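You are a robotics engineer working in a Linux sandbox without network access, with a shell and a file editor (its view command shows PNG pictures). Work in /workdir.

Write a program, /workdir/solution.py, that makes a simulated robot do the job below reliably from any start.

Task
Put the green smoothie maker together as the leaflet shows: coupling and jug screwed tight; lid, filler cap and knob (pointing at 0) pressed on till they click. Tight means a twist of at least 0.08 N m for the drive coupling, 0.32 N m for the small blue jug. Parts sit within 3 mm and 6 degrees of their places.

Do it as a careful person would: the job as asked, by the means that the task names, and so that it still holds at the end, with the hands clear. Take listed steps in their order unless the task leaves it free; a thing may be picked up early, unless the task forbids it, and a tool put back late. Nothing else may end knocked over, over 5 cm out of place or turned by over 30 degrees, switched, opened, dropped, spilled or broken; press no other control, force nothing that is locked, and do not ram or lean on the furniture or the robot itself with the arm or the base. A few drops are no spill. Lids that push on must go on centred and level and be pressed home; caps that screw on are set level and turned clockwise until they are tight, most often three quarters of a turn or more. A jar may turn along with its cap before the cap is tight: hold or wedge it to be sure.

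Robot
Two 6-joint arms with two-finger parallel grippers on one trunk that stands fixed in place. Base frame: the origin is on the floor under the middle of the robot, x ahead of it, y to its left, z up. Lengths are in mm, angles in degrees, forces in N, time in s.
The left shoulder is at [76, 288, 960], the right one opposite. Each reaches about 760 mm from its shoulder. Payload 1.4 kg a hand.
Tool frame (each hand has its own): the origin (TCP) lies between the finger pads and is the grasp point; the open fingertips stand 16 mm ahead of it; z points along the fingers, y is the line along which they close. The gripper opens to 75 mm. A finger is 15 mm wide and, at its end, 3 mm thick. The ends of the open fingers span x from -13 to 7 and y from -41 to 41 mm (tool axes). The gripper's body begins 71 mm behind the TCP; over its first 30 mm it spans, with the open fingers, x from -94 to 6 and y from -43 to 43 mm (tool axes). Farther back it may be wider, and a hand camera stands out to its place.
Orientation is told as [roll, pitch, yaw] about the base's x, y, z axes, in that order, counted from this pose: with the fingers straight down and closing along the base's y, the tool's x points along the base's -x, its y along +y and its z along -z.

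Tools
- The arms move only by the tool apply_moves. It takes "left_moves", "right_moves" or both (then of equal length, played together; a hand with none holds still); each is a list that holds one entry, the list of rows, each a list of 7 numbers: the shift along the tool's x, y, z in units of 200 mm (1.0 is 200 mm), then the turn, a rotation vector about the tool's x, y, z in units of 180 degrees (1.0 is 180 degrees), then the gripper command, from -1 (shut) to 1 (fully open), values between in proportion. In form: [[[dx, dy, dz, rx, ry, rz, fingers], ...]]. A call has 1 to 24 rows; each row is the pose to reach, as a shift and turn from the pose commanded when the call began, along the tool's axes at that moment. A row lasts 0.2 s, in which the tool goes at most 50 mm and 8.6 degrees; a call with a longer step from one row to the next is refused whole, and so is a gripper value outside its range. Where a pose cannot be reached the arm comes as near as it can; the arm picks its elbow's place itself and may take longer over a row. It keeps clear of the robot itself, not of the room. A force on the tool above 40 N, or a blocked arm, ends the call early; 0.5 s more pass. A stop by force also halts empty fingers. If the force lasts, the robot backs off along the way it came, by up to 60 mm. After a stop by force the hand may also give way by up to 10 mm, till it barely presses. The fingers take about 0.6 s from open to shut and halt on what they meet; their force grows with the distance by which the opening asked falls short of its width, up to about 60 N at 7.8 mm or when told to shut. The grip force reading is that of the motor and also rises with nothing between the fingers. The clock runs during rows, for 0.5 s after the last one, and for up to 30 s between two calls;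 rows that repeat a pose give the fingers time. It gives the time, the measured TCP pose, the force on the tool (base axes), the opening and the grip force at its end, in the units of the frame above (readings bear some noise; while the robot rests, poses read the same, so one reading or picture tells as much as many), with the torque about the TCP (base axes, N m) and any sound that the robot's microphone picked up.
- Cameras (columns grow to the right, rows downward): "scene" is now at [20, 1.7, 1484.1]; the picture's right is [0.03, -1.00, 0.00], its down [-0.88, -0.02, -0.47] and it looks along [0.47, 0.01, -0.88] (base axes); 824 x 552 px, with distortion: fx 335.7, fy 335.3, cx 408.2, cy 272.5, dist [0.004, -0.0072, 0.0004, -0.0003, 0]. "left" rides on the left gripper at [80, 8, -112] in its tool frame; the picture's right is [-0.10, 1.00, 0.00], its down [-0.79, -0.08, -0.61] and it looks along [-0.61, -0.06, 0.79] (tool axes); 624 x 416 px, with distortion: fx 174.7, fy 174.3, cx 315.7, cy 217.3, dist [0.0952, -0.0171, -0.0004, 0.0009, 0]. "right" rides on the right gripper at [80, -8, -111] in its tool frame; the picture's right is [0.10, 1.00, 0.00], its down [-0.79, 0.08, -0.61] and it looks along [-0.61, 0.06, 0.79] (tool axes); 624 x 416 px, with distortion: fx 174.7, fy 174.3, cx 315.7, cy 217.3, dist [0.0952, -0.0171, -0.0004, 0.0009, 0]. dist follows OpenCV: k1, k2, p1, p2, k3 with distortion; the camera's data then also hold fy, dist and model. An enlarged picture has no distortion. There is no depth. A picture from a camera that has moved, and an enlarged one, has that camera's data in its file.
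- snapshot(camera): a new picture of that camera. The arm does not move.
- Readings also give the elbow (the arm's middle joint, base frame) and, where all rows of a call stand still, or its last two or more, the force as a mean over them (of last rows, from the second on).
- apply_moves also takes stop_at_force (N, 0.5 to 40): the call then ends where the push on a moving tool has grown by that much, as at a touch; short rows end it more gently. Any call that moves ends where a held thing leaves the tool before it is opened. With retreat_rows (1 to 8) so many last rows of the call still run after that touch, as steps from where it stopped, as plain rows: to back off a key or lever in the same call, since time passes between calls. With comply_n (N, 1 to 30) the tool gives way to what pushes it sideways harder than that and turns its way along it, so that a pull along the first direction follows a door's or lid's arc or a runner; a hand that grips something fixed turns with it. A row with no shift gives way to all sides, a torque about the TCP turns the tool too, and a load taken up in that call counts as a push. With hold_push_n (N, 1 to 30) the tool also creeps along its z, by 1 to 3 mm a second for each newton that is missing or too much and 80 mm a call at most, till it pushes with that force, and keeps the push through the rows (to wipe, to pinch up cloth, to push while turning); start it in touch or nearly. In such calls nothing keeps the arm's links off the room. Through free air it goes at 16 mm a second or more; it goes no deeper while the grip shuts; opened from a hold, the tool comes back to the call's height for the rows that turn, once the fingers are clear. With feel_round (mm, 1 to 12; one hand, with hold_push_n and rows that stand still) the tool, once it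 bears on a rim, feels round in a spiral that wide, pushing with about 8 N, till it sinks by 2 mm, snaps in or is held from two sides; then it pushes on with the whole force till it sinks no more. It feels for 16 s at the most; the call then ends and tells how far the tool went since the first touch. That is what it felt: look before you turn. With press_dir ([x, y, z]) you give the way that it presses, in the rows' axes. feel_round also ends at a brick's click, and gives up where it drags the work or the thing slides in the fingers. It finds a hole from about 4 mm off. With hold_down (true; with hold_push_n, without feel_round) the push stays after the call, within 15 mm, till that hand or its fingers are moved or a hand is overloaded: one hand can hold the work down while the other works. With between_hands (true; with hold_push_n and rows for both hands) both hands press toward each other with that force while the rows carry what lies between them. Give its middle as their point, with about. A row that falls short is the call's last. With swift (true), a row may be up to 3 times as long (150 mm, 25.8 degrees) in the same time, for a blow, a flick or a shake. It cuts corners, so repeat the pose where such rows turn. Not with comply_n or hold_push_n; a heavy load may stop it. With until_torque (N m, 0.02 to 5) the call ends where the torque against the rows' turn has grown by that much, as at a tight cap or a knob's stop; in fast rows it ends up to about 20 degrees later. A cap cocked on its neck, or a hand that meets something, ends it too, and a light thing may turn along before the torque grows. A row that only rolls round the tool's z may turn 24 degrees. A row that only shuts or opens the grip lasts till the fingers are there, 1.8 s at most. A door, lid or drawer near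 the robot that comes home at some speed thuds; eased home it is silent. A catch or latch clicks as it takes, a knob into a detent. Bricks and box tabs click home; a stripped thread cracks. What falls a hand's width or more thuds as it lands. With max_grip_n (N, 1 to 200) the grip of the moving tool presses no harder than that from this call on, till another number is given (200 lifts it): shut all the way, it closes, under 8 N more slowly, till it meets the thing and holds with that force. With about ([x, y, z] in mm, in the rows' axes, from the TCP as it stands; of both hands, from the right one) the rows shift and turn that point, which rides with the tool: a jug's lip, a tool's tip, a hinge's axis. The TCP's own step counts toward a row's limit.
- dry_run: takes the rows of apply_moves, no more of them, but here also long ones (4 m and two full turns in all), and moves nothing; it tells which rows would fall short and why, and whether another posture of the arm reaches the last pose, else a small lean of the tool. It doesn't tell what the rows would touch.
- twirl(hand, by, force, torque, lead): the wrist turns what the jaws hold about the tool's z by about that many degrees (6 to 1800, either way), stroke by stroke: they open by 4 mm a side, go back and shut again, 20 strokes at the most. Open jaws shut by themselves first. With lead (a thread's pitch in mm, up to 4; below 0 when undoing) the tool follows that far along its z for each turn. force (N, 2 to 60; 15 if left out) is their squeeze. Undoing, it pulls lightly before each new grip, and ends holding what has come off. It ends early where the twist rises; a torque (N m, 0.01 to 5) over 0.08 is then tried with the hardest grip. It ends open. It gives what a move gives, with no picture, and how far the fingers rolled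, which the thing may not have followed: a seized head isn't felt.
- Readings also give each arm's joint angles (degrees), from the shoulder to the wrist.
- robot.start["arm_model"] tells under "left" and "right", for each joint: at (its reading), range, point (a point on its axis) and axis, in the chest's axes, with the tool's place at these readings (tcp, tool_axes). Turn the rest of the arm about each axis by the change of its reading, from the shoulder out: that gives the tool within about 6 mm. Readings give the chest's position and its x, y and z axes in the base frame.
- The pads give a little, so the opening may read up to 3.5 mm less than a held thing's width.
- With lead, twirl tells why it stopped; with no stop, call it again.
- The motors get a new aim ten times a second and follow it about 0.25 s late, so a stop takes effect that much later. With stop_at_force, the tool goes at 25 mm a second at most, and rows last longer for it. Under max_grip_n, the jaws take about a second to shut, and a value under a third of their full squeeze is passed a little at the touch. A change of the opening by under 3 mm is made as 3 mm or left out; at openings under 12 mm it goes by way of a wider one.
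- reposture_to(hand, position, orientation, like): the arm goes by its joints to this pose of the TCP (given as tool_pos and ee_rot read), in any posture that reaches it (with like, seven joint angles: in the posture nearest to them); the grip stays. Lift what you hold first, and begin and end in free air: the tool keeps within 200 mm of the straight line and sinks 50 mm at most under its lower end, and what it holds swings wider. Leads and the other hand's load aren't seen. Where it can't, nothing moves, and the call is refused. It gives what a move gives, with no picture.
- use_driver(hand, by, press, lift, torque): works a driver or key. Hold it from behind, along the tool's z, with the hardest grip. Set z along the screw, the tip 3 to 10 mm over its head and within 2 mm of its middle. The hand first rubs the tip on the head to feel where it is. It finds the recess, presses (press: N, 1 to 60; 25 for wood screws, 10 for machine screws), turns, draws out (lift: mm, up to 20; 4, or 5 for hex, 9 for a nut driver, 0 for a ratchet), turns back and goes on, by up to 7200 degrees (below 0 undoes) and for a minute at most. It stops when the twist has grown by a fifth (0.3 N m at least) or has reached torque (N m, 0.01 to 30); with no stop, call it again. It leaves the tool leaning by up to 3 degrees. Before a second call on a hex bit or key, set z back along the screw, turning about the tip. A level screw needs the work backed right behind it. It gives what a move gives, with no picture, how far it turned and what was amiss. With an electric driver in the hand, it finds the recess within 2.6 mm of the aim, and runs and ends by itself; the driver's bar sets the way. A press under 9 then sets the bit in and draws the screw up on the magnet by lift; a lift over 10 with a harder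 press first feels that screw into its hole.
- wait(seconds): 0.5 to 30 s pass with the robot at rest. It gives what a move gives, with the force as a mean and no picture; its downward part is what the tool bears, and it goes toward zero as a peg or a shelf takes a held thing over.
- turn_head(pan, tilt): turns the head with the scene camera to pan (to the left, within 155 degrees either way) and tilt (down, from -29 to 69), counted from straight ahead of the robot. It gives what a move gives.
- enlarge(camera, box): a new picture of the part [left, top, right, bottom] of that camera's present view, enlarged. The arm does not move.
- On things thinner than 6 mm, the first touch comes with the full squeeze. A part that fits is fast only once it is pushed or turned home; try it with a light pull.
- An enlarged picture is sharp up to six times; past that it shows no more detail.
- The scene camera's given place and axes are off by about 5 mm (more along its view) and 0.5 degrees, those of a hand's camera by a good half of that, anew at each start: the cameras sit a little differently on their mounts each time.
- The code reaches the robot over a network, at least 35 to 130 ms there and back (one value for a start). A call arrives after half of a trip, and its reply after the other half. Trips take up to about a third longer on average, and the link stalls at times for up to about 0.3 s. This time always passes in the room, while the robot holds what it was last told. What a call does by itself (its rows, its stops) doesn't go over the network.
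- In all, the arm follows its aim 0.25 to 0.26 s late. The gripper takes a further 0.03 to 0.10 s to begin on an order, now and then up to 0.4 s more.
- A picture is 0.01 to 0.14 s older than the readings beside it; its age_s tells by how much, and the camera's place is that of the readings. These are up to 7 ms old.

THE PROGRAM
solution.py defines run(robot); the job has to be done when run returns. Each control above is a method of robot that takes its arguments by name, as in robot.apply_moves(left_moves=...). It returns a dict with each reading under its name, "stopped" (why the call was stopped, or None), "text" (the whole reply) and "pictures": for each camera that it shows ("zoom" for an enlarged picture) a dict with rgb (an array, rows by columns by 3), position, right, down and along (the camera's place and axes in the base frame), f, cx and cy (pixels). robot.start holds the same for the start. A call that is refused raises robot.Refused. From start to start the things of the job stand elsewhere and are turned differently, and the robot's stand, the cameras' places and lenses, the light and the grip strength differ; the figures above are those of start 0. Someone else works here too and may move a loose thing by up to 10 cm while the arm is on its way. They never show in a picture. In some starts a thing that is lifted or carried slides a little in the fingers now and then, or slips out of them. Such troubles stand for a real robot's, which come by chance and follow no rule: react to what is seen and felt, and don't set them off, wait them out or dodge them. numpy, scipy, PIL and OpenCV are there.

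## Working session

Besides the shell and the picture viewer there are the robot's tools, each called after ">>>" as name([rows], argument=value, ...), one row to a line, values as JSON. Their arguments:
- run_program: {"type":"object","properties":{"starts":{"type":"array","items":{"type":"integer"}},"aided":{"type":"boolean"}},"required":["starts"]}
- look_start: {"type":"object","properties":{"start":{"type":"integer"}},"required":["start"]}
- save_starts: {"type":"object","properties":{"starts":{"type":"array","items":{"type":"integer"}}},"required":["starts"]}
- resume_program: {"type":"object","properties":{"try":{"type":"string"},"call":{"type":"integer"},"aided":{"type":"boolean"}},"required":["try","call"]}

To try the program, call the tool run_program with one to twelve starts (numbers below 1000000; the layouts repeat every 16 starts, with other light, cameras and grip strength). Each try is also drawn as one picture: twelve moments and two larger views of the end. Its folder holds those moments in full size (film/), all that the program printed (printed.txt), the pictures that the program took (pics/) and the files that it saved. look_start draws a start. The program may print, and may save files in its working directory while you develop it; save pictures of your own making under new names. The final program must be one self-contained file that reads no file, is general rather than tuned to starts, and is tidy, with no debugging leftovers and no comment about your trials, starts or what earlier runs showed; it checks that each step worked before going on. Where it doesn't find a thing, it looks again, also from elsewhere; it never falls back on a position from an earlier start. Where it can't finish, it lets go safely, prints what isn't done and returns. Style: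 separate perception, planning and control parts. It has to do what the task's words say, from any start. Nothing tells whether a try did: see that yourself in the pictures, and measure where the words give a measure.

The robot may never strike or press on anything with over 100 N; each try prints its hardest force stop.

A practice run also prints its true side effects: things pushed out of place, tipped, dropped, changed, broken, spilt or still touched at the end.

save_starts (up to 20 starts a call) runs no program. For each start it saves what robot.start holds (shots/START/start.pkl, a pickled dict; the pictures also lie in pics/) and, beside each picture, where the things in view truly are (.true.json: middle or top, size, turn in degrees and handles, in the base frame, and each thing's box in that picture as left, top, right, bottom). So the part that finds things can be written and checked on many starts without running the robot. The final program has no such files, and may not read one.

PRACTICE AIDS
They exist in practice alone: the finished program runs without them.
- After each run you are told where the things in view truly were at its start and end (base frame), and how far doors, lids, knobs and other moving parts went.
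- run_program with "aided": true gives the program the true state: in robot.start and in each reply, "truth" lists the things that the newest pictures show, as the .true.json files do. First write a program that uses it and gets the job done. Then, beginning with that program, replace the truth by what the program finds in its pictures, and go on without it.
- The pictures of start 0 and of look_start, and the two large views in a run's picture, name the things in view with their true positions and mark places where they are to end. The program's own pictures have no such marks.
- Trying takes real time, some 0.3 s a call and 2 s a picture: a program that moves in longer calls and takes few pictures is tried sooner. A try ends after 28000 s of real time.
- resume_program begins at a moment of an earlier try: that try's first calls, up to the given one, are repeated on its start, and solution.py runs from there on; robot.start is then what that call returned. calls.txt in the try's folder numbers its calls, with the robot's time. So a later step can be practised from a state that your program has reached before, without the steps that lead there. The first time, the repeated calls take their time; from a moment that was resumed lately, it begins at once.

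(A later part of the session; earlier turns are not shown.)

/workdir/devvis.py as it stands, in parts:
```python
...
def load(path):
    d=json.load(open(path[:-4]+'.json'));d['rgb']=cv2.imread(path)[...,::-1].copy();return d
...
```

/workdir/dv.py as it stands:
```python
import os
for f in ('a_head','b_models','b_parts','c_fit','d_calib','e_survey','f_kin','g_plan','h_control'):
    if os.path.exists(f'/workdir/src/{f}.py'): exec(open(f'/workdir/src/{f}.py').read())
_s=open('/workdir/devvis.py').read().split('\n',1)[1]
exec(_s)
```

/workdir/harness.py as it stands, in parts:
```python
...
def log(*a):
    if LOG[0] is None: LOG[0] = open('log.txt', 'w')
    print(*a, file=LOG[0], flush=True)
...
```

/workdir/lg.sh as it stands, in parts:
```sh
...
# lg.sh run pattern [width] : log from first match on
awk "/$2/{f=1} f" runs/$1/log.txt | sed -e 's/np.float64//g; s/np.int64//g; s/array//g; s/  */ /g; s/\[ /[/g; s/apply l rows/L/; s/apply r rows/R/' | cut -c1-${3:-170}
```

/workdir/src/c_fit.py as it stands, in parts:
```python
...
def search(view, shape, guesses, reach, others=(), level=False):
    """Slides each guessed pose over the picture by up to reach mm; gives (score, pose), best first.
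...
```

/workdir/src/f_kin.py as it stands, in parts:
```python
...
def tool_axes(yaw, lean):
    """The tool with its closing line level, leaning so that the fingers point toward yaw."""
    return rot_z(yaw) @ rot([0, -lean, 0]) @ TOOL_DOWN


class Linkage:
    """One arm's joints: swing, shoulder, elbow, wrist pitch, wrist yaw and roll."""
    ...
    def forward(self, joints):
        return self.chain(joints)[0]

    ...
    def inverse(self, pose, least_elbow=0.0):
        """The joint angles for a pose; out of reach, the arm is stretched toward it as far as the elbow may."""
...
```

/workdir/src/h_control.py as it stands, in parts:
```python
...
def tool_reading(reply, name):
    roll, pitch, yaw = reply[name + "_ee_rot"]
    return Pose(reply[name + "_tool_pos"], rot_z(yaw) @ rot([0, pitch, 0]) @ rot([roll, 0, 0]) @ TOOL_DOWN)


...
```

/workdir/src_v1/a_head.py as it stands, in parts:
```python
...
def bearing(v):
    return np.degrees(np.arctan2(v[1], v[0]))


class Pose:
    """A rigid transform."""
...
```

```bash
cd /workdir; for r in 018_start5 017_start5 015_start5; do echo == $r; grep -E "^(look|cal|held)" runs/$r/log.txt | head -16 | sed -e 's/  */ /g; s/\[ /[/g' | cut -c1-200; done; cat runs/018_start5/pics/000_left.json; python3 -c "
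import pickle
for s in range(16):
    d=pickle.load(open(f'shots/{s}/start.pkl','rb'))
    print(s,d['chest position'] if 'chest position' in d else [k for k in d][:40], d.get('chest axes'))
" | head -20
```

```text
== 018_start5
look base [520.4 -70.8 724.5] yaw -178.6 tilt 5.4 q 0.95 627 moved [10.1 23.6 -15.5] true base [516.5 -97.8 740. ] yaw -178.0 tilt 0
cal [-0.7 -2.7 2.5 -2.5 -2. -1.4 0. -0.3 -0. ] [512.7 -96.4 740. ] yaw -179.6 tilt 0.0 [3.8]
look base [511.4 -95.6 741.7] yaw -179.8 tilt 1.9 q 0.97 676 moved [-1.3 0.9 1.7] true base [516.5 -97.8 740. ] yaw -178.0 tilt 0
cal [-0.6 -3.3 4.2 -4.2 -2.1 -1.6 0. -0.4 -0. ] [514.7 -98.2 740. ] yaw -179.4 tilt 0.0 [2.6 3.1]
look base [521.9 -100.3 746.7] yaw -179.4 tilt 1.0 q 0.95 513 moved [7.2 -2.1 6.7] true base [516.5 -97.8 740. ] yaw -178.0 tilt 0
cal [-0.3 -2.4 3. -4.1 -2.9 -1.2 -0.3 -0.4 -0.1] [518. -101.2 740. ] yaw -179.6 tilt 0.0 [2.6 2.7 5.6]
cal [-0.6 -3.3 4.2 -4.3 -2.2 -1.6 0. -0.4 -0. ] [514.7 -98.2 740. ] yaw -179.4 tilt 0.0 [2.6 3. ]
look base [517.4 -106.6 745.4] yaw -179.6 tilt 1.0 q 0.93 668 moved [2.6 -8.4 5.4] true base [516.5 -97.8 740. ] yaw -178.0 tilt 0
cal [-0.8 -2.4 3. -4.1 -1.6 -1.9 0.4 -0.4 0. ] [518.2 -101.2 740. ] yaw -179.3 tilt 0.0 [2.5 2.7 5.8]
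cal [-0.6 -3.3 4.2 -4.3 -2.1 -1.6 0. -0.4 -0. ] [514.7 -98.2 740. ] yaw -179.4 tilt 0.0 [2.6 3. ]
look base [516.8 -100.5 741.2] yaw -179.0 tilt 0.7 q 0.96 432 moved [2.1 -2.3 1.2] true base [516.5 -97.8 740. ] yaw -178.0 tilt 0
cal [-0.5 -3.8 5.5 -5.4 -2.3 -1.5 0.1 -0.5 -0. ] [516. -99.3 740. ] yaw -179.4 tilt 0.0 [2.2 2. 2.2]
look foot [620.5 208.9 745.1] yaw 59.7 tilt 0.6 q 0.90 373 moved [6.6 -15.9 1.1] true foot [617. 226. 744.] yaw 60.0 tilt 0
look foot [623.1 209.7 746.2] yaw 59.7 tilt 0.7 q 0.88 360 moved [2.6 0.9 1.1] true foot [617. 226. 744.] yaw 60.0 tilt 0
held foot [624.2 209.8 747.4] yaw 60.9 tilt 0.9 q 0.80 305 moved [1.5 -0.3 1.5] true foot [618. 225. 744.] yaw 61.0 tilt 0
held foot [625.3 210. 772. ] yaw 60.7 tilt 0.6 q 0.86 305 moved [-0.2 0.6 0.1] true foot [619. 225. 768.] yaw 61.0 tilt 0
== 017_start5
look base [520.2 -71.3 725. ] yaw -178.8 tilt 5.4 q 0.95 584 moved [8.4 27.5 -15. ] true base [516.5 -97.8 740. ] yaw -178.0 tilt 0
cal [-0.6 -1.2 1.1 -3.9 -2.1 -1.6 0. -0.2 -0. ] [524. -106.9 740. ] yaw -179.4 tilt 0.0 [1.3]
look base [524. -106.1 741.4] yaw -179.6 tilt 0.7 q 0.96 672 moved [-0. 0.8 1.4] true base [516.5 -97.8 740. ] yaw -178.0 tilt 0
cal [-0.4 -0.7 0.7 -4.5 -2.4 -1.4 0. -0.1 -0. ] [528.1 -109.2 740. ] yaw -179.5 tilt 0.0 [0.7 1.2]
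look base [530.5 -108.8 741.7] yaw -179.4 tilt 0.2 q 0.93 465 moved [2.4 0.4 1.7] true base [516.5 -97.8 740. ] yaw -178.0 tilt 0
cal [-0.2 0.1 -0.3 -4.5 -2.7 -1.4 -0.2 -0. -0.1] [532.3 -111.2 740. ] yaw -179.3 tilt 0.0 [0.9 0.9 1.2]
look base [534.3 -113.3 740.9] yaw -179.5 tilt 0.5 q 0.92 674 moved [2. -2.2 0.9] true base [516.5 -97.8 740. ] yaw -178.0 tilt 0
cal [-0.3 0.7 -1.5 -3.9 -2.3 -1.7 0.1 -0.1 0. ] [534.3 -111.9 740. ] yaw -179.1 tilt 0.0 [1. 2. 1.2 1.8]
look base [535.7 -113.1 740.4] yaw -178.8 tilt 0.4 q 0.94 432 moved [1.5 -1.3 0.4] true base [516.5 -97.8 740. ] yaw -178.0 tilt 0
cal [-0.3 0.4 -0.9 -4.2 -2.3 -1.7 0.1 -0. 0. ] [533.8 -111.6 740. ] yaw -179.2 tilt 0.0 [1.3 2.2 1.1 1.8 1.8]
look base [535.1 -112.8 739.1] yaw -179.2 tilt 0.2 q 0.96 466 moved [1.2 -1.2 -0.9] true base [516.5 -97.8 740. ] yaw -178.0 tilt 0
look base [534.3 -112.6 739.2] yaw -179.0 tilt 0.2 q 0.91 475 moved [-0.8 0.3 0. ] true base [516.5 -97.8 740. ] yaw -178.0 tilt 0
held base [533.7 -112.7 739.4] yaw -178.9 tilt 0.1 q 0.91 436 moved [-0.1 -0.5 0.5] true base [516.5 -97.8 740. ] yaw -178.0 tilt 0
look base [506.9 -103.2 739.3] yaw -174.4 tilt 0.1 q 0.92 480 moved [4. -2.1 1. ] true base [489.2 -89.7 740. ] yaw -173.0 tilt 0
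look base [507.7 -102.6 740.5] yaw -174.5 tilt 0.2 q 0.97 479 moved [0.8 0.7 1.2] true base [489.2 -89.7 740. ] yaw -173.0 tilt 0
cal [-0.3 0.5 -1. -4.2 -2.3 -1.7 0. -0. 0. ] [507. -103.1 740. ] yaw -174.5 tilt 0.0 [1.4 2.3 0.8 1.9 1.8 0.7]
== 015_start5
look base [522.6 -74.5 728.8] yaw -178.6 tilt 5.2 q 0.95 604 true base [516.5 -97.8 740. ] yaw -178.0 tilt 0
cal [-0.2 -1.2 1.7 -4.3 -2.2 -1.6 -0.2 -1.3 -1.2 -0.2 -0. -0.1] [526.1 -104.8 740. ] yaw -178.9 tilt 0.0
look base [518.2 -98.4 728. ] yaw -179.3 tilt 3.3 q 0.95 676 true base [516.5 -97.8 740. ] yaw -178.0 tilt 0
cal [-0.3 -5.8 9.2 -7.9 -2.3 -1.8 0. -3.9 -5.7 -0.6 0. -0. ] [513.2 -94.5 740. ] yaw -179.0 tilt 0.0
look base [529. -108.6 754.8] yaw -175.0 tilt 4.9 q 0.54 130 true base [516.5 -97.8 740. ] yaw -178.0 tilt 0
cal [-0.3 -5.8 9.2 -7.9 -2.3 -1.8 0. -3.9 -5.7 -0.6 0. -0. ] [513.2 -94.5 740. ] yaw -179.0 tilt 0.0
look base [528.7 -114.1 750.2] yaw -178.8 tilt 2.9 q 0.66 338 true base [516.5 -97.8 740. ] yaw -178.0 tilt 0
cal [-0.3 -5.8 9.2 -7.9 -2.3 -1.8 0. -3.9 -5.7 -0.6 0. -0. ] [528.7 -114.1 750.2] yaw -178.8 tilt 2.9
look base [525.9 -111.6 736.2] yaw -177.8 tilt 5.4 q 0.65 335 true base [516.5 -97.8 740. ] yaw -178.0 tilt 0
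cal [-0.3 -5.8 9.2 -7.9 -2.3 -1.8 0. -3.9 -5.7 -0.6 0. -0. ] [525.9 -111.6 736.2] yaw -177.8 tilt 5.4
look base [525.3 -125.4 740. ] yaw -174.8 tilt 4.7 q 0.41 506 true base [516.5 -97.8 740. ] yaw -178.0 tilt 0
look base [522.7 -118.9 744.6] yaw -175.9 tilt 3.9 q 0.46 457 true base [516.5 -97.8 740. ] yaw -178.0 tilt 0
look base [507. -109.6 739.2] yaw -172.9 tilt 4.4 q 0.52 512 true base [504.3 -91.8 740. ] yaw -165.0 tilt 0
look knob [531.7 146.4 744.3] yaw -75.2 tilt 0.4 q 0.52 120 true knob [512. 155. 744.] yaw -71.0 tilt 0
look knob [514. 145. 741.6] yaw -68.8 tilt 0.0 q 0.19 130 true knob [512. 155. 744.] yaw -71.0 tilt 0
look knob [510.1 142.6 740. ] yaw -66.0 tilt 0.0 q 0.17 111 true knob [515. 151. 744.] yaw -70.0 tilt 0
{"position": [204.9, 438.6, 1131.4], "right": [0.0873, 0.996, 0.0187], "down": [0.7876, -0.0805, 0.611], "along": [0.61, -0.0387, -0.7914], "f": 174.7, "cx": 315.7, "cy": 217.3, "fy": 174.3, "dist": [0.0952, -0.0171, -0.0004, 0.0009, 0], "model": "radial", "age_s": 0.047}0 [-0.2, 0.2, 960.1] [[1.0, -0.0002, 0.0], [0.0002, 1.0, 0.0], [0.0, 0.0, 1.0]]
1 [0.1, -0.1, 960.1] [[1.0, 0.0, 0.0], [0.0, 1.0, 0.0], [0.0, 0.0, 1.0]]
2 [-0.0, 0.2, 960.1] [[1.0, -0.0002, 0.0], [0.0002, 1.0, 0.0], [0.0, 0.0, 1.0]]
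3 [-0.0, 0.0, 959.8] [[1.0, -0.0002, 0.0], [0.0002, 1.0, 0.0], [0.0, 0.0, 1.0]]
4 [-0.2, -0.0, 960.0] [[1.0, 0.0, 0.0], [0.0, 1.0, 0.0], [0.0, 0.0, 1.0]]
5 [-0.1, -0.1, 959.8] [[1.0, 0.0, 0.0], [0.0, 1.0, 0.0], [0.0, 0.0, 1.0]]
6 [0.1, 0.0, 960.0] [[1.0, 0.0, 0.0], [0.0, 1.0, 0.0], [0.0, 0.0, 1.0]]
7 [0.1, 0.1, 960.2] [[1.0, 0.0, 0.0], [0.0, 1.0, 0.0], [0.0, 0.0, 1.0]]
8 [0.0, 0.1, 960.1] [[1.0, 0.0, 0.0], [0.0, 1.0, 0.0], [0.0, 0.0, 1.0]]
9 [0.1, 0.0, 960.0] [[1.0, 0.0, 0.0], [0.0, 1.0, 0.0], [0.0, 0.0, 1.0]]
10 [-0.1, 0.1, 959.9] [[1.0, 0.0, 0.0], [0.0, 1.0, 0.0], [0.0, 0.0, 1.0]]
11 [0.1, -0.1, 959.7] [[1.0, 0.0, 0.0], [0.0, 1.0, 0.0], [0.0, 0.0, 1.0]]
12 [0.1, 0.0, 960.0] [[1.0, 0.0, 0.0], [0.0, 1.0, 0.0], [0.0, 0.0, 1.0]]
13 [0.1, -0.0, 960.1] [[1.0, 0.0, 0.0], [0.0, 1.0, 0.0], [0.0, 0.0, 1.0]]
14 [0.1, -0.0, 960.0] [[1.0, 0.0, 0.0], [0.0, 1.0, 0.0], [0.0, 0.0, 1.0]]
15 [-0.1, 0.1, 960.0] [[1.0, -0.0002, 0.0], [0.0002, 1.0, 0.0], [0.0, 0.0, 1.0]]
```

```bash
cd /workdir; cat > t25.py <<'E'
import glob,re,numpy as np
np.set_printoptions(precision=1,suppress=True,linewidth=200)
num=lambda s:np.array([float(x) for x in re.findall(r'-?\d+\.?\d*',s)])
for D in sorted(glob.glob('runs/01[67]_start*')):
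    L=[l for l in open(D+'/log.txt') if l.startswith(('look','cal','held'))]
    last=None;first=None
    for a,b in zip(L,L[1:]):
        if a.startswith('look base') and b.startswith('cal'):
            t=num(re.search(r'true base (\[.*?\])',a).group(1)); m=re.findall(r'\[.*?\]',b)
            if first is None: first=num(re.search(r'\[.*?\]',a).group(0))-t
            last=(t,num(m[0]),num(m[1]),num(m[2]))
        elif not a.startswith('cal') and last is not None and not a.startswith('look base'): break
        elif a.startswith('held'): break
    if last is None: continue
    t,v,p,mis=last; r=t[:2]-[60,300]; r/=np.linalg.norm(r); d=(p-t)[:2]
    print(D[5:],v,'radial %.1f lat %.1f'%(d@r,d@[-r[1],r[0]]),mis)
E
python3 t25.py; python3 - <<'E'
import pickle
d=pickle.load(open('/workdir/shots/5/start.pkl','rb'))
import json
print(json.dumps(d['arm_model']['left'])[:1500])
E
```

```text
016_start10 [-0.8  0.1  0.1  1.3  2.   3.8 -0.2 -0.1  0.1] radial -6.8 lat -2.6 [1.1 2.5 1.2 0.7 2.3 1.  1.5]
016_start12 [-0.   0.6 -0.   4.2  0.6 -0.1 -0.1 -0.2  0.1] radial -12.4 lat -9.0 [1.1 2.3 0.8 1.3 2.3 0.9 1.4]
016_start15 [-0.6 -0.2  0.7  0.9  1.2  6.1 -0.1 -0.2  0.1] radial -7.3 lat -3.3 [1.1 2.1 1.1 1.8 2.7]
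016_start5 [-0.2  0.6 -1.2 -4.  -2.4 -1.7 -0.   0.2  0. ] radial 21.3 lat 2.0 [1.2 2.1 1.  1.6 1.7 0.9 1.4]
016_start7 [ 0.   0.2 -0.5  1.3  0.6  1.9 -0.   0.1  0.1] radial -2.9 lat 1.1 [2.1 2.9 0.7 2.  0.9 1.3 1.5 1.2 0.9]
016_start8 [ 0.   0.1  0.1  2.2  1.4 -0.2 -0.2 -0.1 -0. ] radial -8.0 lat -2.1 [1.5 2.1 1.3 0.7 2.2 0.7 0.6]
016_start9 [-0.1  0.8 -1.9 -2.2 -1.2 -1.2 -0.1 -0.   0. ] radial 15.4 lat 3.4 [1.4 2.4 0.9 1.  1.5 0.8 1.4 2.  1.  1.2]
017_start10 [-0.8  0.1  0.1  1.1  2.2  3.9 -0.  -0.2  0.1] radial -5.8 lat -2.4 [1.8 2.3 1.1 0.8 2.6]
017_start14 [-0.9 -0.5  0.6 -0.3  0.9  3.7 -0.2 -0.1  0. ] radial -1.3 lat -2.2 [1.3 2.8 0.9 0.8 2.4]
017_start15 [-0.4 -0.3  0.8  0.9  1.2  6.  -0.2 -0.2  0.1] radial -7.1 lat -1.6 [0.7 2.  1.2 2.  2.5]
017_start2 [-0.2 -0.2  0.1  0.2  1.7  1.3 -0.  -0.2  0. ] radial -0.4 lat 4.3 [0.8 2.1 0.8 1.  2.4]
017_start3 [-0.7 -0.2  0.2 -1.   0.7 -1.5 -0.   0.1  0. ] radial 4.0 lat -2.3 [0.5 1.9 1.  1.3 2.3]
017_start4 [-0.8  0.2 -0.6 -3.2  1.1 -0.1  0.  -0.1  0. ] radial 12.5 lat 3.2 [1.1 2.9 0.9 1.4 2.2]
017_start5 [-0.3  0.4 -0.9 -4.2 -2.3 -1.7  0.1 -0.   0. ] radial 22.1 lat 1.0 [1.3 2.2 1.1 1.8 1.8]
{"at": [-25.93, 6.25, 0.0, 88.93, 84.38, 90.9, -25.42], "range": [[-148.0, 173.0], [-88.0, 118.0], [0.0, 0.0], [2.0, 175.0], [-88.0, 88.0], [2.0, 178.0], [-118.0, 118.0]], "point": [[60.0, 300.0, -40.9], [78.0, 308.7, 0.0], [78.0, 308.7, 0.0], [103.8, 321.3, 262.4], [328.1, 430.4, 300.1], [364.2, 447.9, 226.4], [328.6, 431.2, 190.8]], "axis": [[0.0, 0.0, -1.0], [-0.4373, 0.8993, 0.0], [0.0, 0.0, 0.0], [-0.4373, 0.8993, 0.0], [-0.4373, 0.8993, 0.0], [0.8993, 0.4373, 0.0077], [0.0, -0.0175, 0.9998]], "slides": [false, false, false, false, false, false, false], "tcp": [284.7, 433.1, 59.8], "tool_axes": [[-1.0, -0.0089, -0.0002], [-0.0089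, 0.9998, 0.0175], [0.0, 0.0175, -0.9998]]}
```

```bash
cd /workdir; cat > t26.py <<'E'
import glob,re,numpy as np
np.set_printoptions(precision=0,suppress=True,linewidth=200)
num=lambda s:np.array([float(x) for x in re.findall(r'-?\d+\.?\d*',s)])
for D in sorted(glob.glob('runs/01[5-8]_start*')):
    L=[l for l in open(D+'/log.txt')]; last={}; held=None; prev=''; n=''
    for l in L:
        if l.startswith('  #'): n=l.split()[0]+' '+l.split()[1]+' '+(re.search(r'p\[.*?\]',l).group(0) if 'p[' in l else '')
        m=re.search(r'true (\w+) (\[.*?\]) yaw (\S+)',l)
        if l.startswith(('look','held')) and m:
            k=m.group(1); p=num(m.group(2)); y=float(m.group(3))
            if l.startswith('look') and k in last and last[k][2]=='look' and np.linalg.norm((p-last[k][0])[:2])>15: print(D[5:],k,last[k][0],last[k][1],'->',p,y,'|',re.sub(' +',' ',n),'| prev',prev)
            last[k]=(p,y,l[:4]); prev=l[:12]
E
python3 t26.py
```

```text
015_start10 base [540.  -1. 740.] -175.0 -> [513.   0. 740.] -173.0 | #27 t44.6 p[477.1 -28.9 903.4] | prev look base [5
015_start11 base [ 527. -116.  740.] -172.0 -> [ 515. -106.  740.] -166.0 | #26 t43.6 p[528.3 -74.5 897.2] | prev look base [ 
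015_start12 base [560.  14. 740.] 178.0 -> [516.  12. 740.] 177.0 | #25 t40.0 p[473. -24.1 907.1] | prev look base [5
015_start13 base [619.  50. 740.] -176.0 -> [485.  62. 740.] -168.0 | #26 t46.2 p[495.5 103.9 881.2] | prev look base [6
015_start14 base [549.  24. 740.] -176.0 -> [592. -12. 740.] 179.0 | #11 t21.8 p[533.5 65.8 922.8] | prev look base [5
015_start4 base [ 534. -120.  740.] 174.0 -> [ 490. -115.  740.] 177.0 | #28 t47.3 p[ 462.3 -134. 882.4] | prev look base [ 
015_start6 base [546.  -6. 740.] -164.0 -> [502.   3. 740.] -159.0 | #25 t43.1 p[506.6 44.8 891.8] | prev look base [5
015_start7 base [563. -22. 740.] 173.0 -> [522.  -6. 740.] -178.0 | #30 t47.5 p[528.3 25.5 896.5] | prev look base [5
015_start8 base [577.  47. 740.] -173.0 -> [521.  58. 740.] -167.0 | #27 t42.1 p[522.8 89.8 902.1] | prev look base [5
016_start10 base [540.  -2. 740.] -176.0 -> [504.  -2. 740.] -177.0 | #32 t48.4 p[467.1 -32.1 874.4] | prev look base [5
016_start12 base [560.  14. 740.] 177.0 -> [510.  10. 740.] 173.0 | #30 t41.7 p[475.3 -30.3 884.1] | prev look base [5
016_start12 base [510.  10. 740.] 173.0 -> [597.   7. 740.] 175.0 | #49 t70.8 p[503. 29.3 913.1] | prev held foot [5
016_start5 base [516. -98. 740.] -178.0 -> [478. -98. 740.] -177.0 | #30 t38.5 p[ 455.2 -114.8 859.7] | prev look base [ 
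016_start7 base [563. -22. 740.] 173.0 -> [637. -32. 740.] 174.0 | #11 t21.7 p[517.6 -32.2 922.1] | prev look base [5
016_start7 base [637. -32. 740.] 174.0 -> [490. -37. 740.] 170.0 | #41 t70.9 p[459.1 -69.8 874.7] | prev look base [6
016_start8 base [577.  47. 740.] -173.0 -> [509.  56. 740.] -168.0 | #30 t42.4 p[513.3 84.9 876.3] | prev look base [5
016_start8 knob [416.  37. 776.] -133.0 -> [430.  28. 772.] 108.0 | #129 t165.2 p[430.3 25.3 863.1] | prev look base [5
016_start9 base [547. -72. 740.] 5.0 -> [621. -76. 740.] 6.0 | #13 t28.2 p[539.7 -16.9 902.1] | prev look base [5
016_start9 base [620. -75. 740.] 6.0 -> [473. -75. 740.] 7.0 | #46 t83.6 p[491.2 -34.3 859.6] | prev look base [6
```

```bash
cd /workdir; cat > t27.py <<'E'
from dv import *
import glob,re,pickle
np.set_printoptions(precision=1,suppress=True,linewidth=200)
num=lambda s:np.array([float(x) for x in re.findall(r'-?\d+\.?\d*',s)])
K=Linkage(1); rows=[]
for D in sorted(glob.glob('runs/01[67]_start*')):
    L=[l for l in open(D+'/log.txt') if l.startswith(('look','cal','held'))]
    last=None
    for a,b in zip(L,L[1:]):
        if a.startswith('look base') and b.startswith('cal'):
            t=num(re.search(r'true base (\[.*?\])',a).group(1)); m=re.findall(r'\[.*?\]',b)
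            last=(t,num(m[0]),num(m[1]),num(m[2]))
        elif not a.startswith('cal') and last is not None and not a.startswith('look base'): break
        elif a.startswith('held'): break
    if last is None: continue
    s=int(D.split('start')[1]); d=pickle.load(open(f'shots/{s}/start.pkl','rb'))
    rows.append((D[5:],last,tool_reading(d,'left')))
def test(posef,show=False):
    E=[]
    for n,(t,v,p,mis),st in rows:
        P=posef(st); q=K.inverse(P); disp=K.forward(q+v[:6]).p-K.forward(q).p
        E.append((p-t-disp))
        if show: print(n,v[:6],'shift',(p-t)[:2],'disp',disp,'rest',E[-1])
    return np.sqrt(np.mean(np.array(E)**2,axis=0))
print('start',test(lambda st:st,True))
for x,y,z,lean in [(400,100,850,0),(400,200,850,0),(450,300,850,0),(400,0,850,0),(450,100,850,20),(450,0,850,30),(300,150,1000,0)]:
    print(x,y,z,lean,test(lambda st:Pose([x,y,z],tool_axes(bearing([x-60,y-300]),lean))))
E
python3 t27.py
```

```text
016_start10 [-0.8  0.1  0.1  1.3  2.   3.8] shift [-7.1  1.7] disp [-4.3  7.5 -0.5] rest [-2.8 -5.8  2.1]
016_start12 [-0.   0.6 -0.   4.2  0.6 -0.1] shift [-15.3  -0.9] disp [-14.5  -9.5   1. ] rest [-0.8  8.6  0.5]
016_start15 [-0.6 -0.2  0.7  0.9  1.2  6.1] shift [-7.7  2. ] disp [-5.5  8.4 -1.2] rest [-2.2 -6.4  1.2]
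016_start5 [-0.2  0.6 -1.2 -4.  -2.4 -1.7] shift [ 16.8 -13.2] disp [23.2  1.1 -0.7] rest [ -6.4 -14.3   1.3]
016_start7 [ 0.   0.2 -0.5  1.3  0.6  1.9] shift [-1.6  2.7] disp [-2.2  4.4  1.8] rest [ 0.6 -1.7 -0.7]
016_start8 [ 0.   0.1  0.1  2.2  1.4 -0.2] shift [-8.  2.] disp [-9.9 -3.2  1.4] rest [ 1.9  5.2 -0.8]
016_start9 [-0.1  0.8 -1.9 -2.2 -1.2 -1.2] shift [13.7 -7.8] disp [ 12.5 -13.1   2.3] rest [ 1.2  5.3 -2.8]
017_start10 [-0.8  0.1  0.1  1.1  2.2  3.9] shift [-6.2  1. ] disp [-3.3  7.7 -0.7] rest [-2.9 -6.7  0.7]
017_start14 [-0.9 -0.5  0.6 -0.3  0.9  3.7] shift [-2.2 -1.3] disp [-2.   2.3 -0.5] rest [-0.2 -3.6  0.5]
017_start15 [-0.4 -0.3  0.8  0.9  1.2  6. ] shift [-6.5  3.2] disp [-5.4  9.4 -1.2] rest [-1.1 -6.2  1.2]
017_start2 [-0.2 -0.2  0.1  0.2  1.7  1.3] shift [2.5 3.5] disp [0.9 5.  0.1] rest [ 1.6 -1.5 -0.1]
017_start3 [-0.7 -0.2  0.2 -1.   0.7 -1.5] shift [ 1.  -4.5] disp [ 2.  -3.9 -0.7] rest [-1.  -0.6  0.7]
017_start4 [-0.8  0.2 -0.6 -3.2  1.1 -0.1] shift [11.5 -5.9] disp [15.1  6.1  0.1] rest [ -3.6 -12.   -0.1]
017_start5 [-0.3  0.4 -0.9 -4.2 -2.3 -1.7] shift [ 17.3 -13.8] disp [22.9  0.7 -1.1] rest [ -5.6 -14.5   1.1]
start [2.9 7.9 1.2]
400 100 850 0 [2.4 5.4 1.1]
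400 200 850 0 [2.  3.5 1. ]
450 300 850 0 [3.1 2.4 1.1]
400 0 850 0 [4.5 6.4 1.3]
450 100 850 20 [1.8 5.  3.8]
450 0 850 30 [3.5 6.1 5.7]
300 150 1000 0 [3.2 5.5 1. ]
```

```bash
cd /workdir; cat runs/018_start10/printed.txt | cut -c1-400 | tail -30; for r in 017_start10 018_start10 018_start3 018_start14; do echo == $r; grep -E "^turn|stroke plan|^examine (jug|coupling)" runs/$r/log.txt | sed -e 's/np.float64//g; s/np.int64//g; s/  */ /g; s/\[ /[/g' | cut -c1-175 | tail -32; done
```

```text
trouble the base is not where it was
trouble the base is not where it was
== 017_start10
== 018_start10
examine jug [1.9 0.2 3.9] yaw 155.3 tilt 0.3
stroke plan jug ((135.3904941818515), ((70), (50), -1), (-105))
turn 10 hand -9.7 Tz 0.08 0.06 F [0.2 -0.6 6.9] [-0.1 -0.7 -1.6] -4.8 857. ] yaw -122.0 tilt 1 base -179 lag [0.3 1.1 0.4 3.4 -1.8 0.2]
turn 20 hand -19.1 Tz 0.07 0.12 F [1.3 0.1 7.7] [-0.2 -0.9 -1.7] -4.8 857. ] yaw -131.0 tilt 1 base -179 lag [0.4 0.8 0.9 3.3 -1.9 0.8]
turn 30 hand -29.1 Tz 0.14 0.14 F [0.8 -1. 6.1] [-0.5 -0.7 -2.1] -4.5 856. ] yaw -141.0 tilt 1 base -179 lag [0.3 1.1 0.1 4.1 -1.4 0.8]
turn 40 hand -39.1 Tz 0.16 0.11 F [-0.5 -1.1 7.3] [-0.4 -0.9 -2.3] -3.6 856. ] yaw -151.0 tilt 1 base -179 lag [0.3 0.8 0.7 3.7 -1.2 0.9]
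turn 50 hand -49.1 Tz 0.11 0.10 F [0.1 -0.9 6.8] [-0.7 -0.8 -2.4] -4. 856. ] yaw -161.0 tilt 1 base -179 lag [0.4 0.7 0.7 4.1 -0.9 1. ]
turn 60 hand -59.1 Tz 0.14 0.10 F [-0.5 -1.3 5.6] [-0.1 -0.4 -2.2] -3.6 856. ] yaw -171.0 tilt 1 base -179 lag [0.4 1. -0.5 4. -0.6 1.2]
turn 70 hand -69.3 Tz 0.15 -0.01 F [-3.1 -1.4 5.8] [-0.2 -0.6 -2.9] -2.4 856. ] yaw 179.0 tilt 1 base -179 lag [0.3 2.1 -0.6 3.6 -0.1 1.3]
turn 80 hand -79.3 Tz 0.09 0.04 F [-1.6 -2.6 5. ] [0. -0.7 -2.6] -2.1 856. ] yaw 169.0 tilt 1 base -179 lag [0.4 2.2 -0.9 3.3 0.1 1.6]
turn 90 hand -89.2 Tz 0.10 0.03 F [-2.5 -2.5 4.6] [0.2 -0.8 -2.6] -1.7 856. ] yaw 159.0 tilt 1 base -179 lag [0.4 2.5 -1.6 3.2 0.5 2. ]
turn 100 hand -99.4 Tz 0.11 0.11 F [-2. -3.1 4.6] [0.8 -0.8 -2.1] -2.4 856. ] yaw 148.0 tilt 1 base -179 lag [0.4 2.8 -2.1 2.8 0.7 2.2]
stroke plan jug ((138.64190991808644), ((100), (50), 1), (-105))
turn 10 hand -10.1 Tz 0.01 0.04 F [1.1 -0.5 7.3] [-1.1 -0.5 -1.5] -3.7 856. ] yaw 137.0 tilt 1 base -179 lag [0.3 0.9 0.6 3.1 -2.2 0.6]
turn 20 hand -20.1 Tz 0.04 0.04 F [0.8 -0.1 7.4] [-1.2 -0.3 -1.7] -3.2 856. ] yaw 127.0 tilt 1 base -179 lag [0.4 1.1 0.4 4.1 -1.9 0.5]
turn 30 hand -29.8 Tz 0.01 0.01 F [0.8 -0.3 6.2] [-1. -0.5 -1.6] -3.2 856. ] yaw 117.0 tilt 1 base -179 lag [0.3 1. 0.8 4.1 -1.5 0.8]
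turn 40 hand -39.6 Tz 0.02 0.05 F [0.1 -0.7 7.4] [-1.3 -0.2 -1.6] -2.6 856. ] yaw 107.0 tilt 1 base -179 lag [0.5 1.3 0.3 5. -1.6 0.8]
turn 50 hand -49.2 Tz 0.01 0.09 F [-1.9 -0.5 6.8] [-1.1 -0. -2.1] -1.3 855. ] yaw 98.0 tilt 1 base -179 lag [0.3 2.5 -0.2 4.9 -1.3 1. ]
turn 60 hand -59.3 Tz -0.02 0.13 F [-2.2 -1.6 6. ] [-1.4 -0.2 -2. ] 2 -1.5 855. ] yaw 88.0 tilt 1 base -179 lag [0.2 2.6 -0.4 5.8 -0.8 0.8]
turn 70 hand -69.0 Tz 0.04 0.18 F [-2.1 -1.5 6.8] [-1.3 -0.2 -1.7] 5 -1. 855. ] yaw 78.0 tilt 2 base -179 lag [0.2 2.9 -0.9 6.2 -0.5 1. ]
turn 80 hand -78.3 Tz 0.15 0.35 F [-2.9 -2.2 5.5] [-0.9 0.2 -1.5] 3 -0.1 854. ] yaw 69.0 tilt 2 base -179 lag [0.2 3.1 -1.1 6.4 -0.6 1.5]
turn 90 hand -87.3 Tz 0.38 0.49 F [-1.5 -1.6 5.6] [-1.1 -0. -0.9] 2 0.4 854. ] yaw 60.0 tilt 2 base -179 lag [0.2 3.1 -1. 6.1 -0.8 2.3]
turn 100 hand -96.5 Tz 0.59 0.63 F [-0.4 -3.3 5.2] [-0.6 -0. -0.3] 5 1.3 853. ] yaw 51.0 tilt 3 base -179 lag [0.2 3.2 -1.1 6.1 -0.9 3.1]
== 018_start3
== 018_start14
turn 50 hand -49.9 Tz 0.06 0.06 F [1.7 -2.4 1.9] [-0. 0.5 -0.1] 97. 22. 833.] yaw 27.0 tilt 0 base -178 lag [0.2 0.4 -0.1 1. -0.4 0.4]
turn 60 hand -59.8 Tz 0.04 0.04 F [-1. -1.2 2.2] [0.2 0.7 -0.4] 97. 22. 832.] yaw 17.0 tilt 0 base -178 lag [0.2 1.1 0.6 0.3 -0.3 0.5]
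turn 70 hand -69.5 Tz 0.05 0.05 F [-2.9 0.9 1.8] [-0. 0.5 -0.2] 497. 22. 832.] yaw 7.0 tilt 0 base -178 lag [0.2 1.1 -0.3 0.8 -0.5 0.8]
turn 80 hand -79.5 Tz 0.02 0.02 F [-2.3 1.5 1.3] [0.3 0.5 -0.6] 97. 22. 832.] yaw -3.0 tilt 0 base -178 lag [0.2 1.5 -0.8 1.3 -0.5 0.7]
turn 90 hand -89.7 Tz 0.00 0.00 F [0.2 -1.1 2.3] [0.5 1. -0.4] 7. 22. 832.] yaw -13.0 tilt 0 base -178 lag [0.2 1.4 -0.5 1. -0.3 0.5]
turn 100 hand -99.5 Tz 0.02 0.03 F [-2.2 0.2 1.4] [0.4 0.8 -0.5] 7. 22. 832.] yaw -22.0 tilt 0 base -178 lag [0.2 1. 0.3 0.3 -0.5 0.7]
turn 110 hand -109.4 Tz 0.03 0.04 F [-3.3 1.6 1. ] [0.7 0.6 -0.7] 7. 22. 832.] yaw -32.0 tilt 0 base -178 lag [0.2 1.2 -0.1 0.7 -0.6 0.9]
turn 120 hand -119.3 Tz 0.06 0.07 F [-2.6 1. 1.1] [0.8 0.5 -0.7] 7. 22. 832.] yaw -41.0 tilt 0 base -178 lag [0.2 1.4 -0.6 1. -0.4 1. ]
examine coupling [-0.2 -0.3 0.5] yaw 123.1 tilt 0.2
stroke plan coupling ((177.6160979393499), ((25), (20), 0), (-120))
turn 10 hand -9.1 Tz 0.16 0.16 F [-1.1 -1.1 2.1] [-0.2 -0.3 -0.4] 7. 22. 832.] yaw -50.0 tilt 0 base -178 lag [0.2 -0. 0.7 0.1 -0.5 1.2]
turn 20 hand -16.6 Tz 0.51 0.52 F [1. -1.7 1.1] [0.2 0.5 -0.3] 7. 22. 832.] yaw -55.0 tilt 0 base -178 lag [0.2 -0.7 2. -1.2 -1. 3.6]
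turn 30 hand -26.8 Tz 0.39 0.39 F [1.3 -2. 1.6] [2. 1.1 -0.7] 7. 22. 832.] yaw -55.0 tilt 0 base -178 lag [0. 0.3 0. 0.9 -0.8 3.2]
turn 40 hand -38.2 Tz 0.20 0.20 F [1.8 -1.7 2.2] [0.6 0.8 -0.9] 7. 22. 832.] yaw -55.0 tilt 0 base -178 lag [0.1 0.2 0.2 0.8 -0.7 2. ]
turn 50 hand -48.2 Tz 0.13 0.13 F [2.1 -1.1 0.9] [0.6 1.2 -0.8] 7. 22. 832.] yaw -55.0 tilt 0 base -178 lag [0.1 -0.2 0.9 0.2 -0.5 2. ]
turn 60 hand -58.2 Tz 0.21 0.21 F [1.4 -0.5 1.3] [1.4 -0. -1.2] 7. 22. 832.] yaw -55.0 tilt 0 base -178 lag [0.3 -0.2 0.7 0.8 -1. 2. ]
turn 70 hand -67.4 Tz 0.35 0.35 F [-2.2 -0.7 0.2] [2.5 -1.4 -1.2] 7. 22. 832.] yaw -55.0 tilt 0 base -178 lag [0.3 0.6 -0.3 1.7 -1. 2.8]
turn 80 hand -77.9 Tz 0.34 0.34 F [-1.4 -1.1 1.3] [2.6 -1.9 -1.5] 7. 22. 832.] yaw -55.0 tilt 0 base -178 lag [0.2 1.1 -0.1 1.7 -0.4 2.4]
turn 90 hand -88.8 Tz 0.08 0.09 F [-2.4 1.2 0. ] [0.7 -0.4 -1.8] 7. 22. 832.] yaw -55.0 tilt 0 base -178 lag [0.2 1.4 -0.8 1.7 -0.5 1.5]
turn 100 hand -98.3 Tz 0.19 0.20 F [-3.2 0.3 0.5] [-0.1 1.3 -1.8] 7. 22. 832.] yaw -55.0 tilt 0 base -178 lag [0.2 1. 0. 0.6 -0.9 1.9]
turn 110 hand -108.2 Tz 0.30 0.30 F [1. -1.1 0.7] [-0. 0.7 -1.4] 7. 22. 832.] yaw -55.0 tilt 0 base -178 lag [0.2 0.8 0.4 0.4 -0.3 2.1]
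turn 120 hand -117.9 Tz 0.37 0.37 F [-1.5 -0.6 0.4] [0.2 -0.7 -1.8] 7. 22. 832.] yaw -55.0 tilt 0 base -178 lag [0.2 1. -0. 1. -0.3 2.5]
examine coupling [0.5 0.4 0.3] yaw 5.0 tilt 0.4
stroke plan coupling ((176.59986291368537), ((25), (20), 0), (-120))
turn 10 hand -10.0 Tz -0.03 -0.03 F [2.8 -2.3 1.7] [-0.2 -0. 0.2] 7. 22. 832.] yaw -55.0 tilt 0 base -178 lag [0.2 0. 0.7 0.2 -0.4 0.3]
turn 20 hand -17.2 Tz 0.41 0.41 F [-1.5 -1. -0.3] [-0.2 0. -0.3] 7. 22. 832.] yaw -55.0 tilt 0 base -178 lag [0.2 0.2 0.3 0.3 -0.6 3.1]
turn 30 hand -27.2 Tz 0.42 0.42 F [1.8 -2.2 1.3] [2.4 0.1 -0.1] 7. 22. 832.] yaw -55.0 tilt 0 base -178 lag [0.1 -0. 0.7 0.5 -0.9 3. ]
turn 40 hand -38.2 Tz 0.22 0.22 F [-0.3 -1. 0.1] [4.8 -1.4 -0.3] 7. 22. 832.] yaw -55.0 tilt 0 base -178 lag [0.2 -0.1 0.6 1.4 -0.9 2. ]
turn 50 hand -48.6 Tz 0.15 0.14 F [3.5 -2. 0.4] [7.4 -2.7 0.1] 7. 22. 832.] yaw -55.0 tilt 0 base -178 lag [0.1 -0.3 1. 1.8 -0.7 1.5]
turn 60 hand -59.3 Tz 0.20 0.22 F [4.8 -1.3 0.1] [12.4 -8.4 1.7] 7. 22. 832.] yaw -56.0 tilt 0 base -178 lag [0.3 0. 0.4 4.1 -0.6 1. ]
turn 70 hand -60.7 Tz -0.07 -0.08 F [0.5 -1. 0. ] [18.4 -13.9 3.6] 7. 22. 832.] yaw -54.0 tilt 0 base -178 lag [0. 0.1 -0.1 0.9 0.1 0. ]
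examine coupling [-0.1 -0.7 0.7] yaw -55.7 tilt 0.3
```

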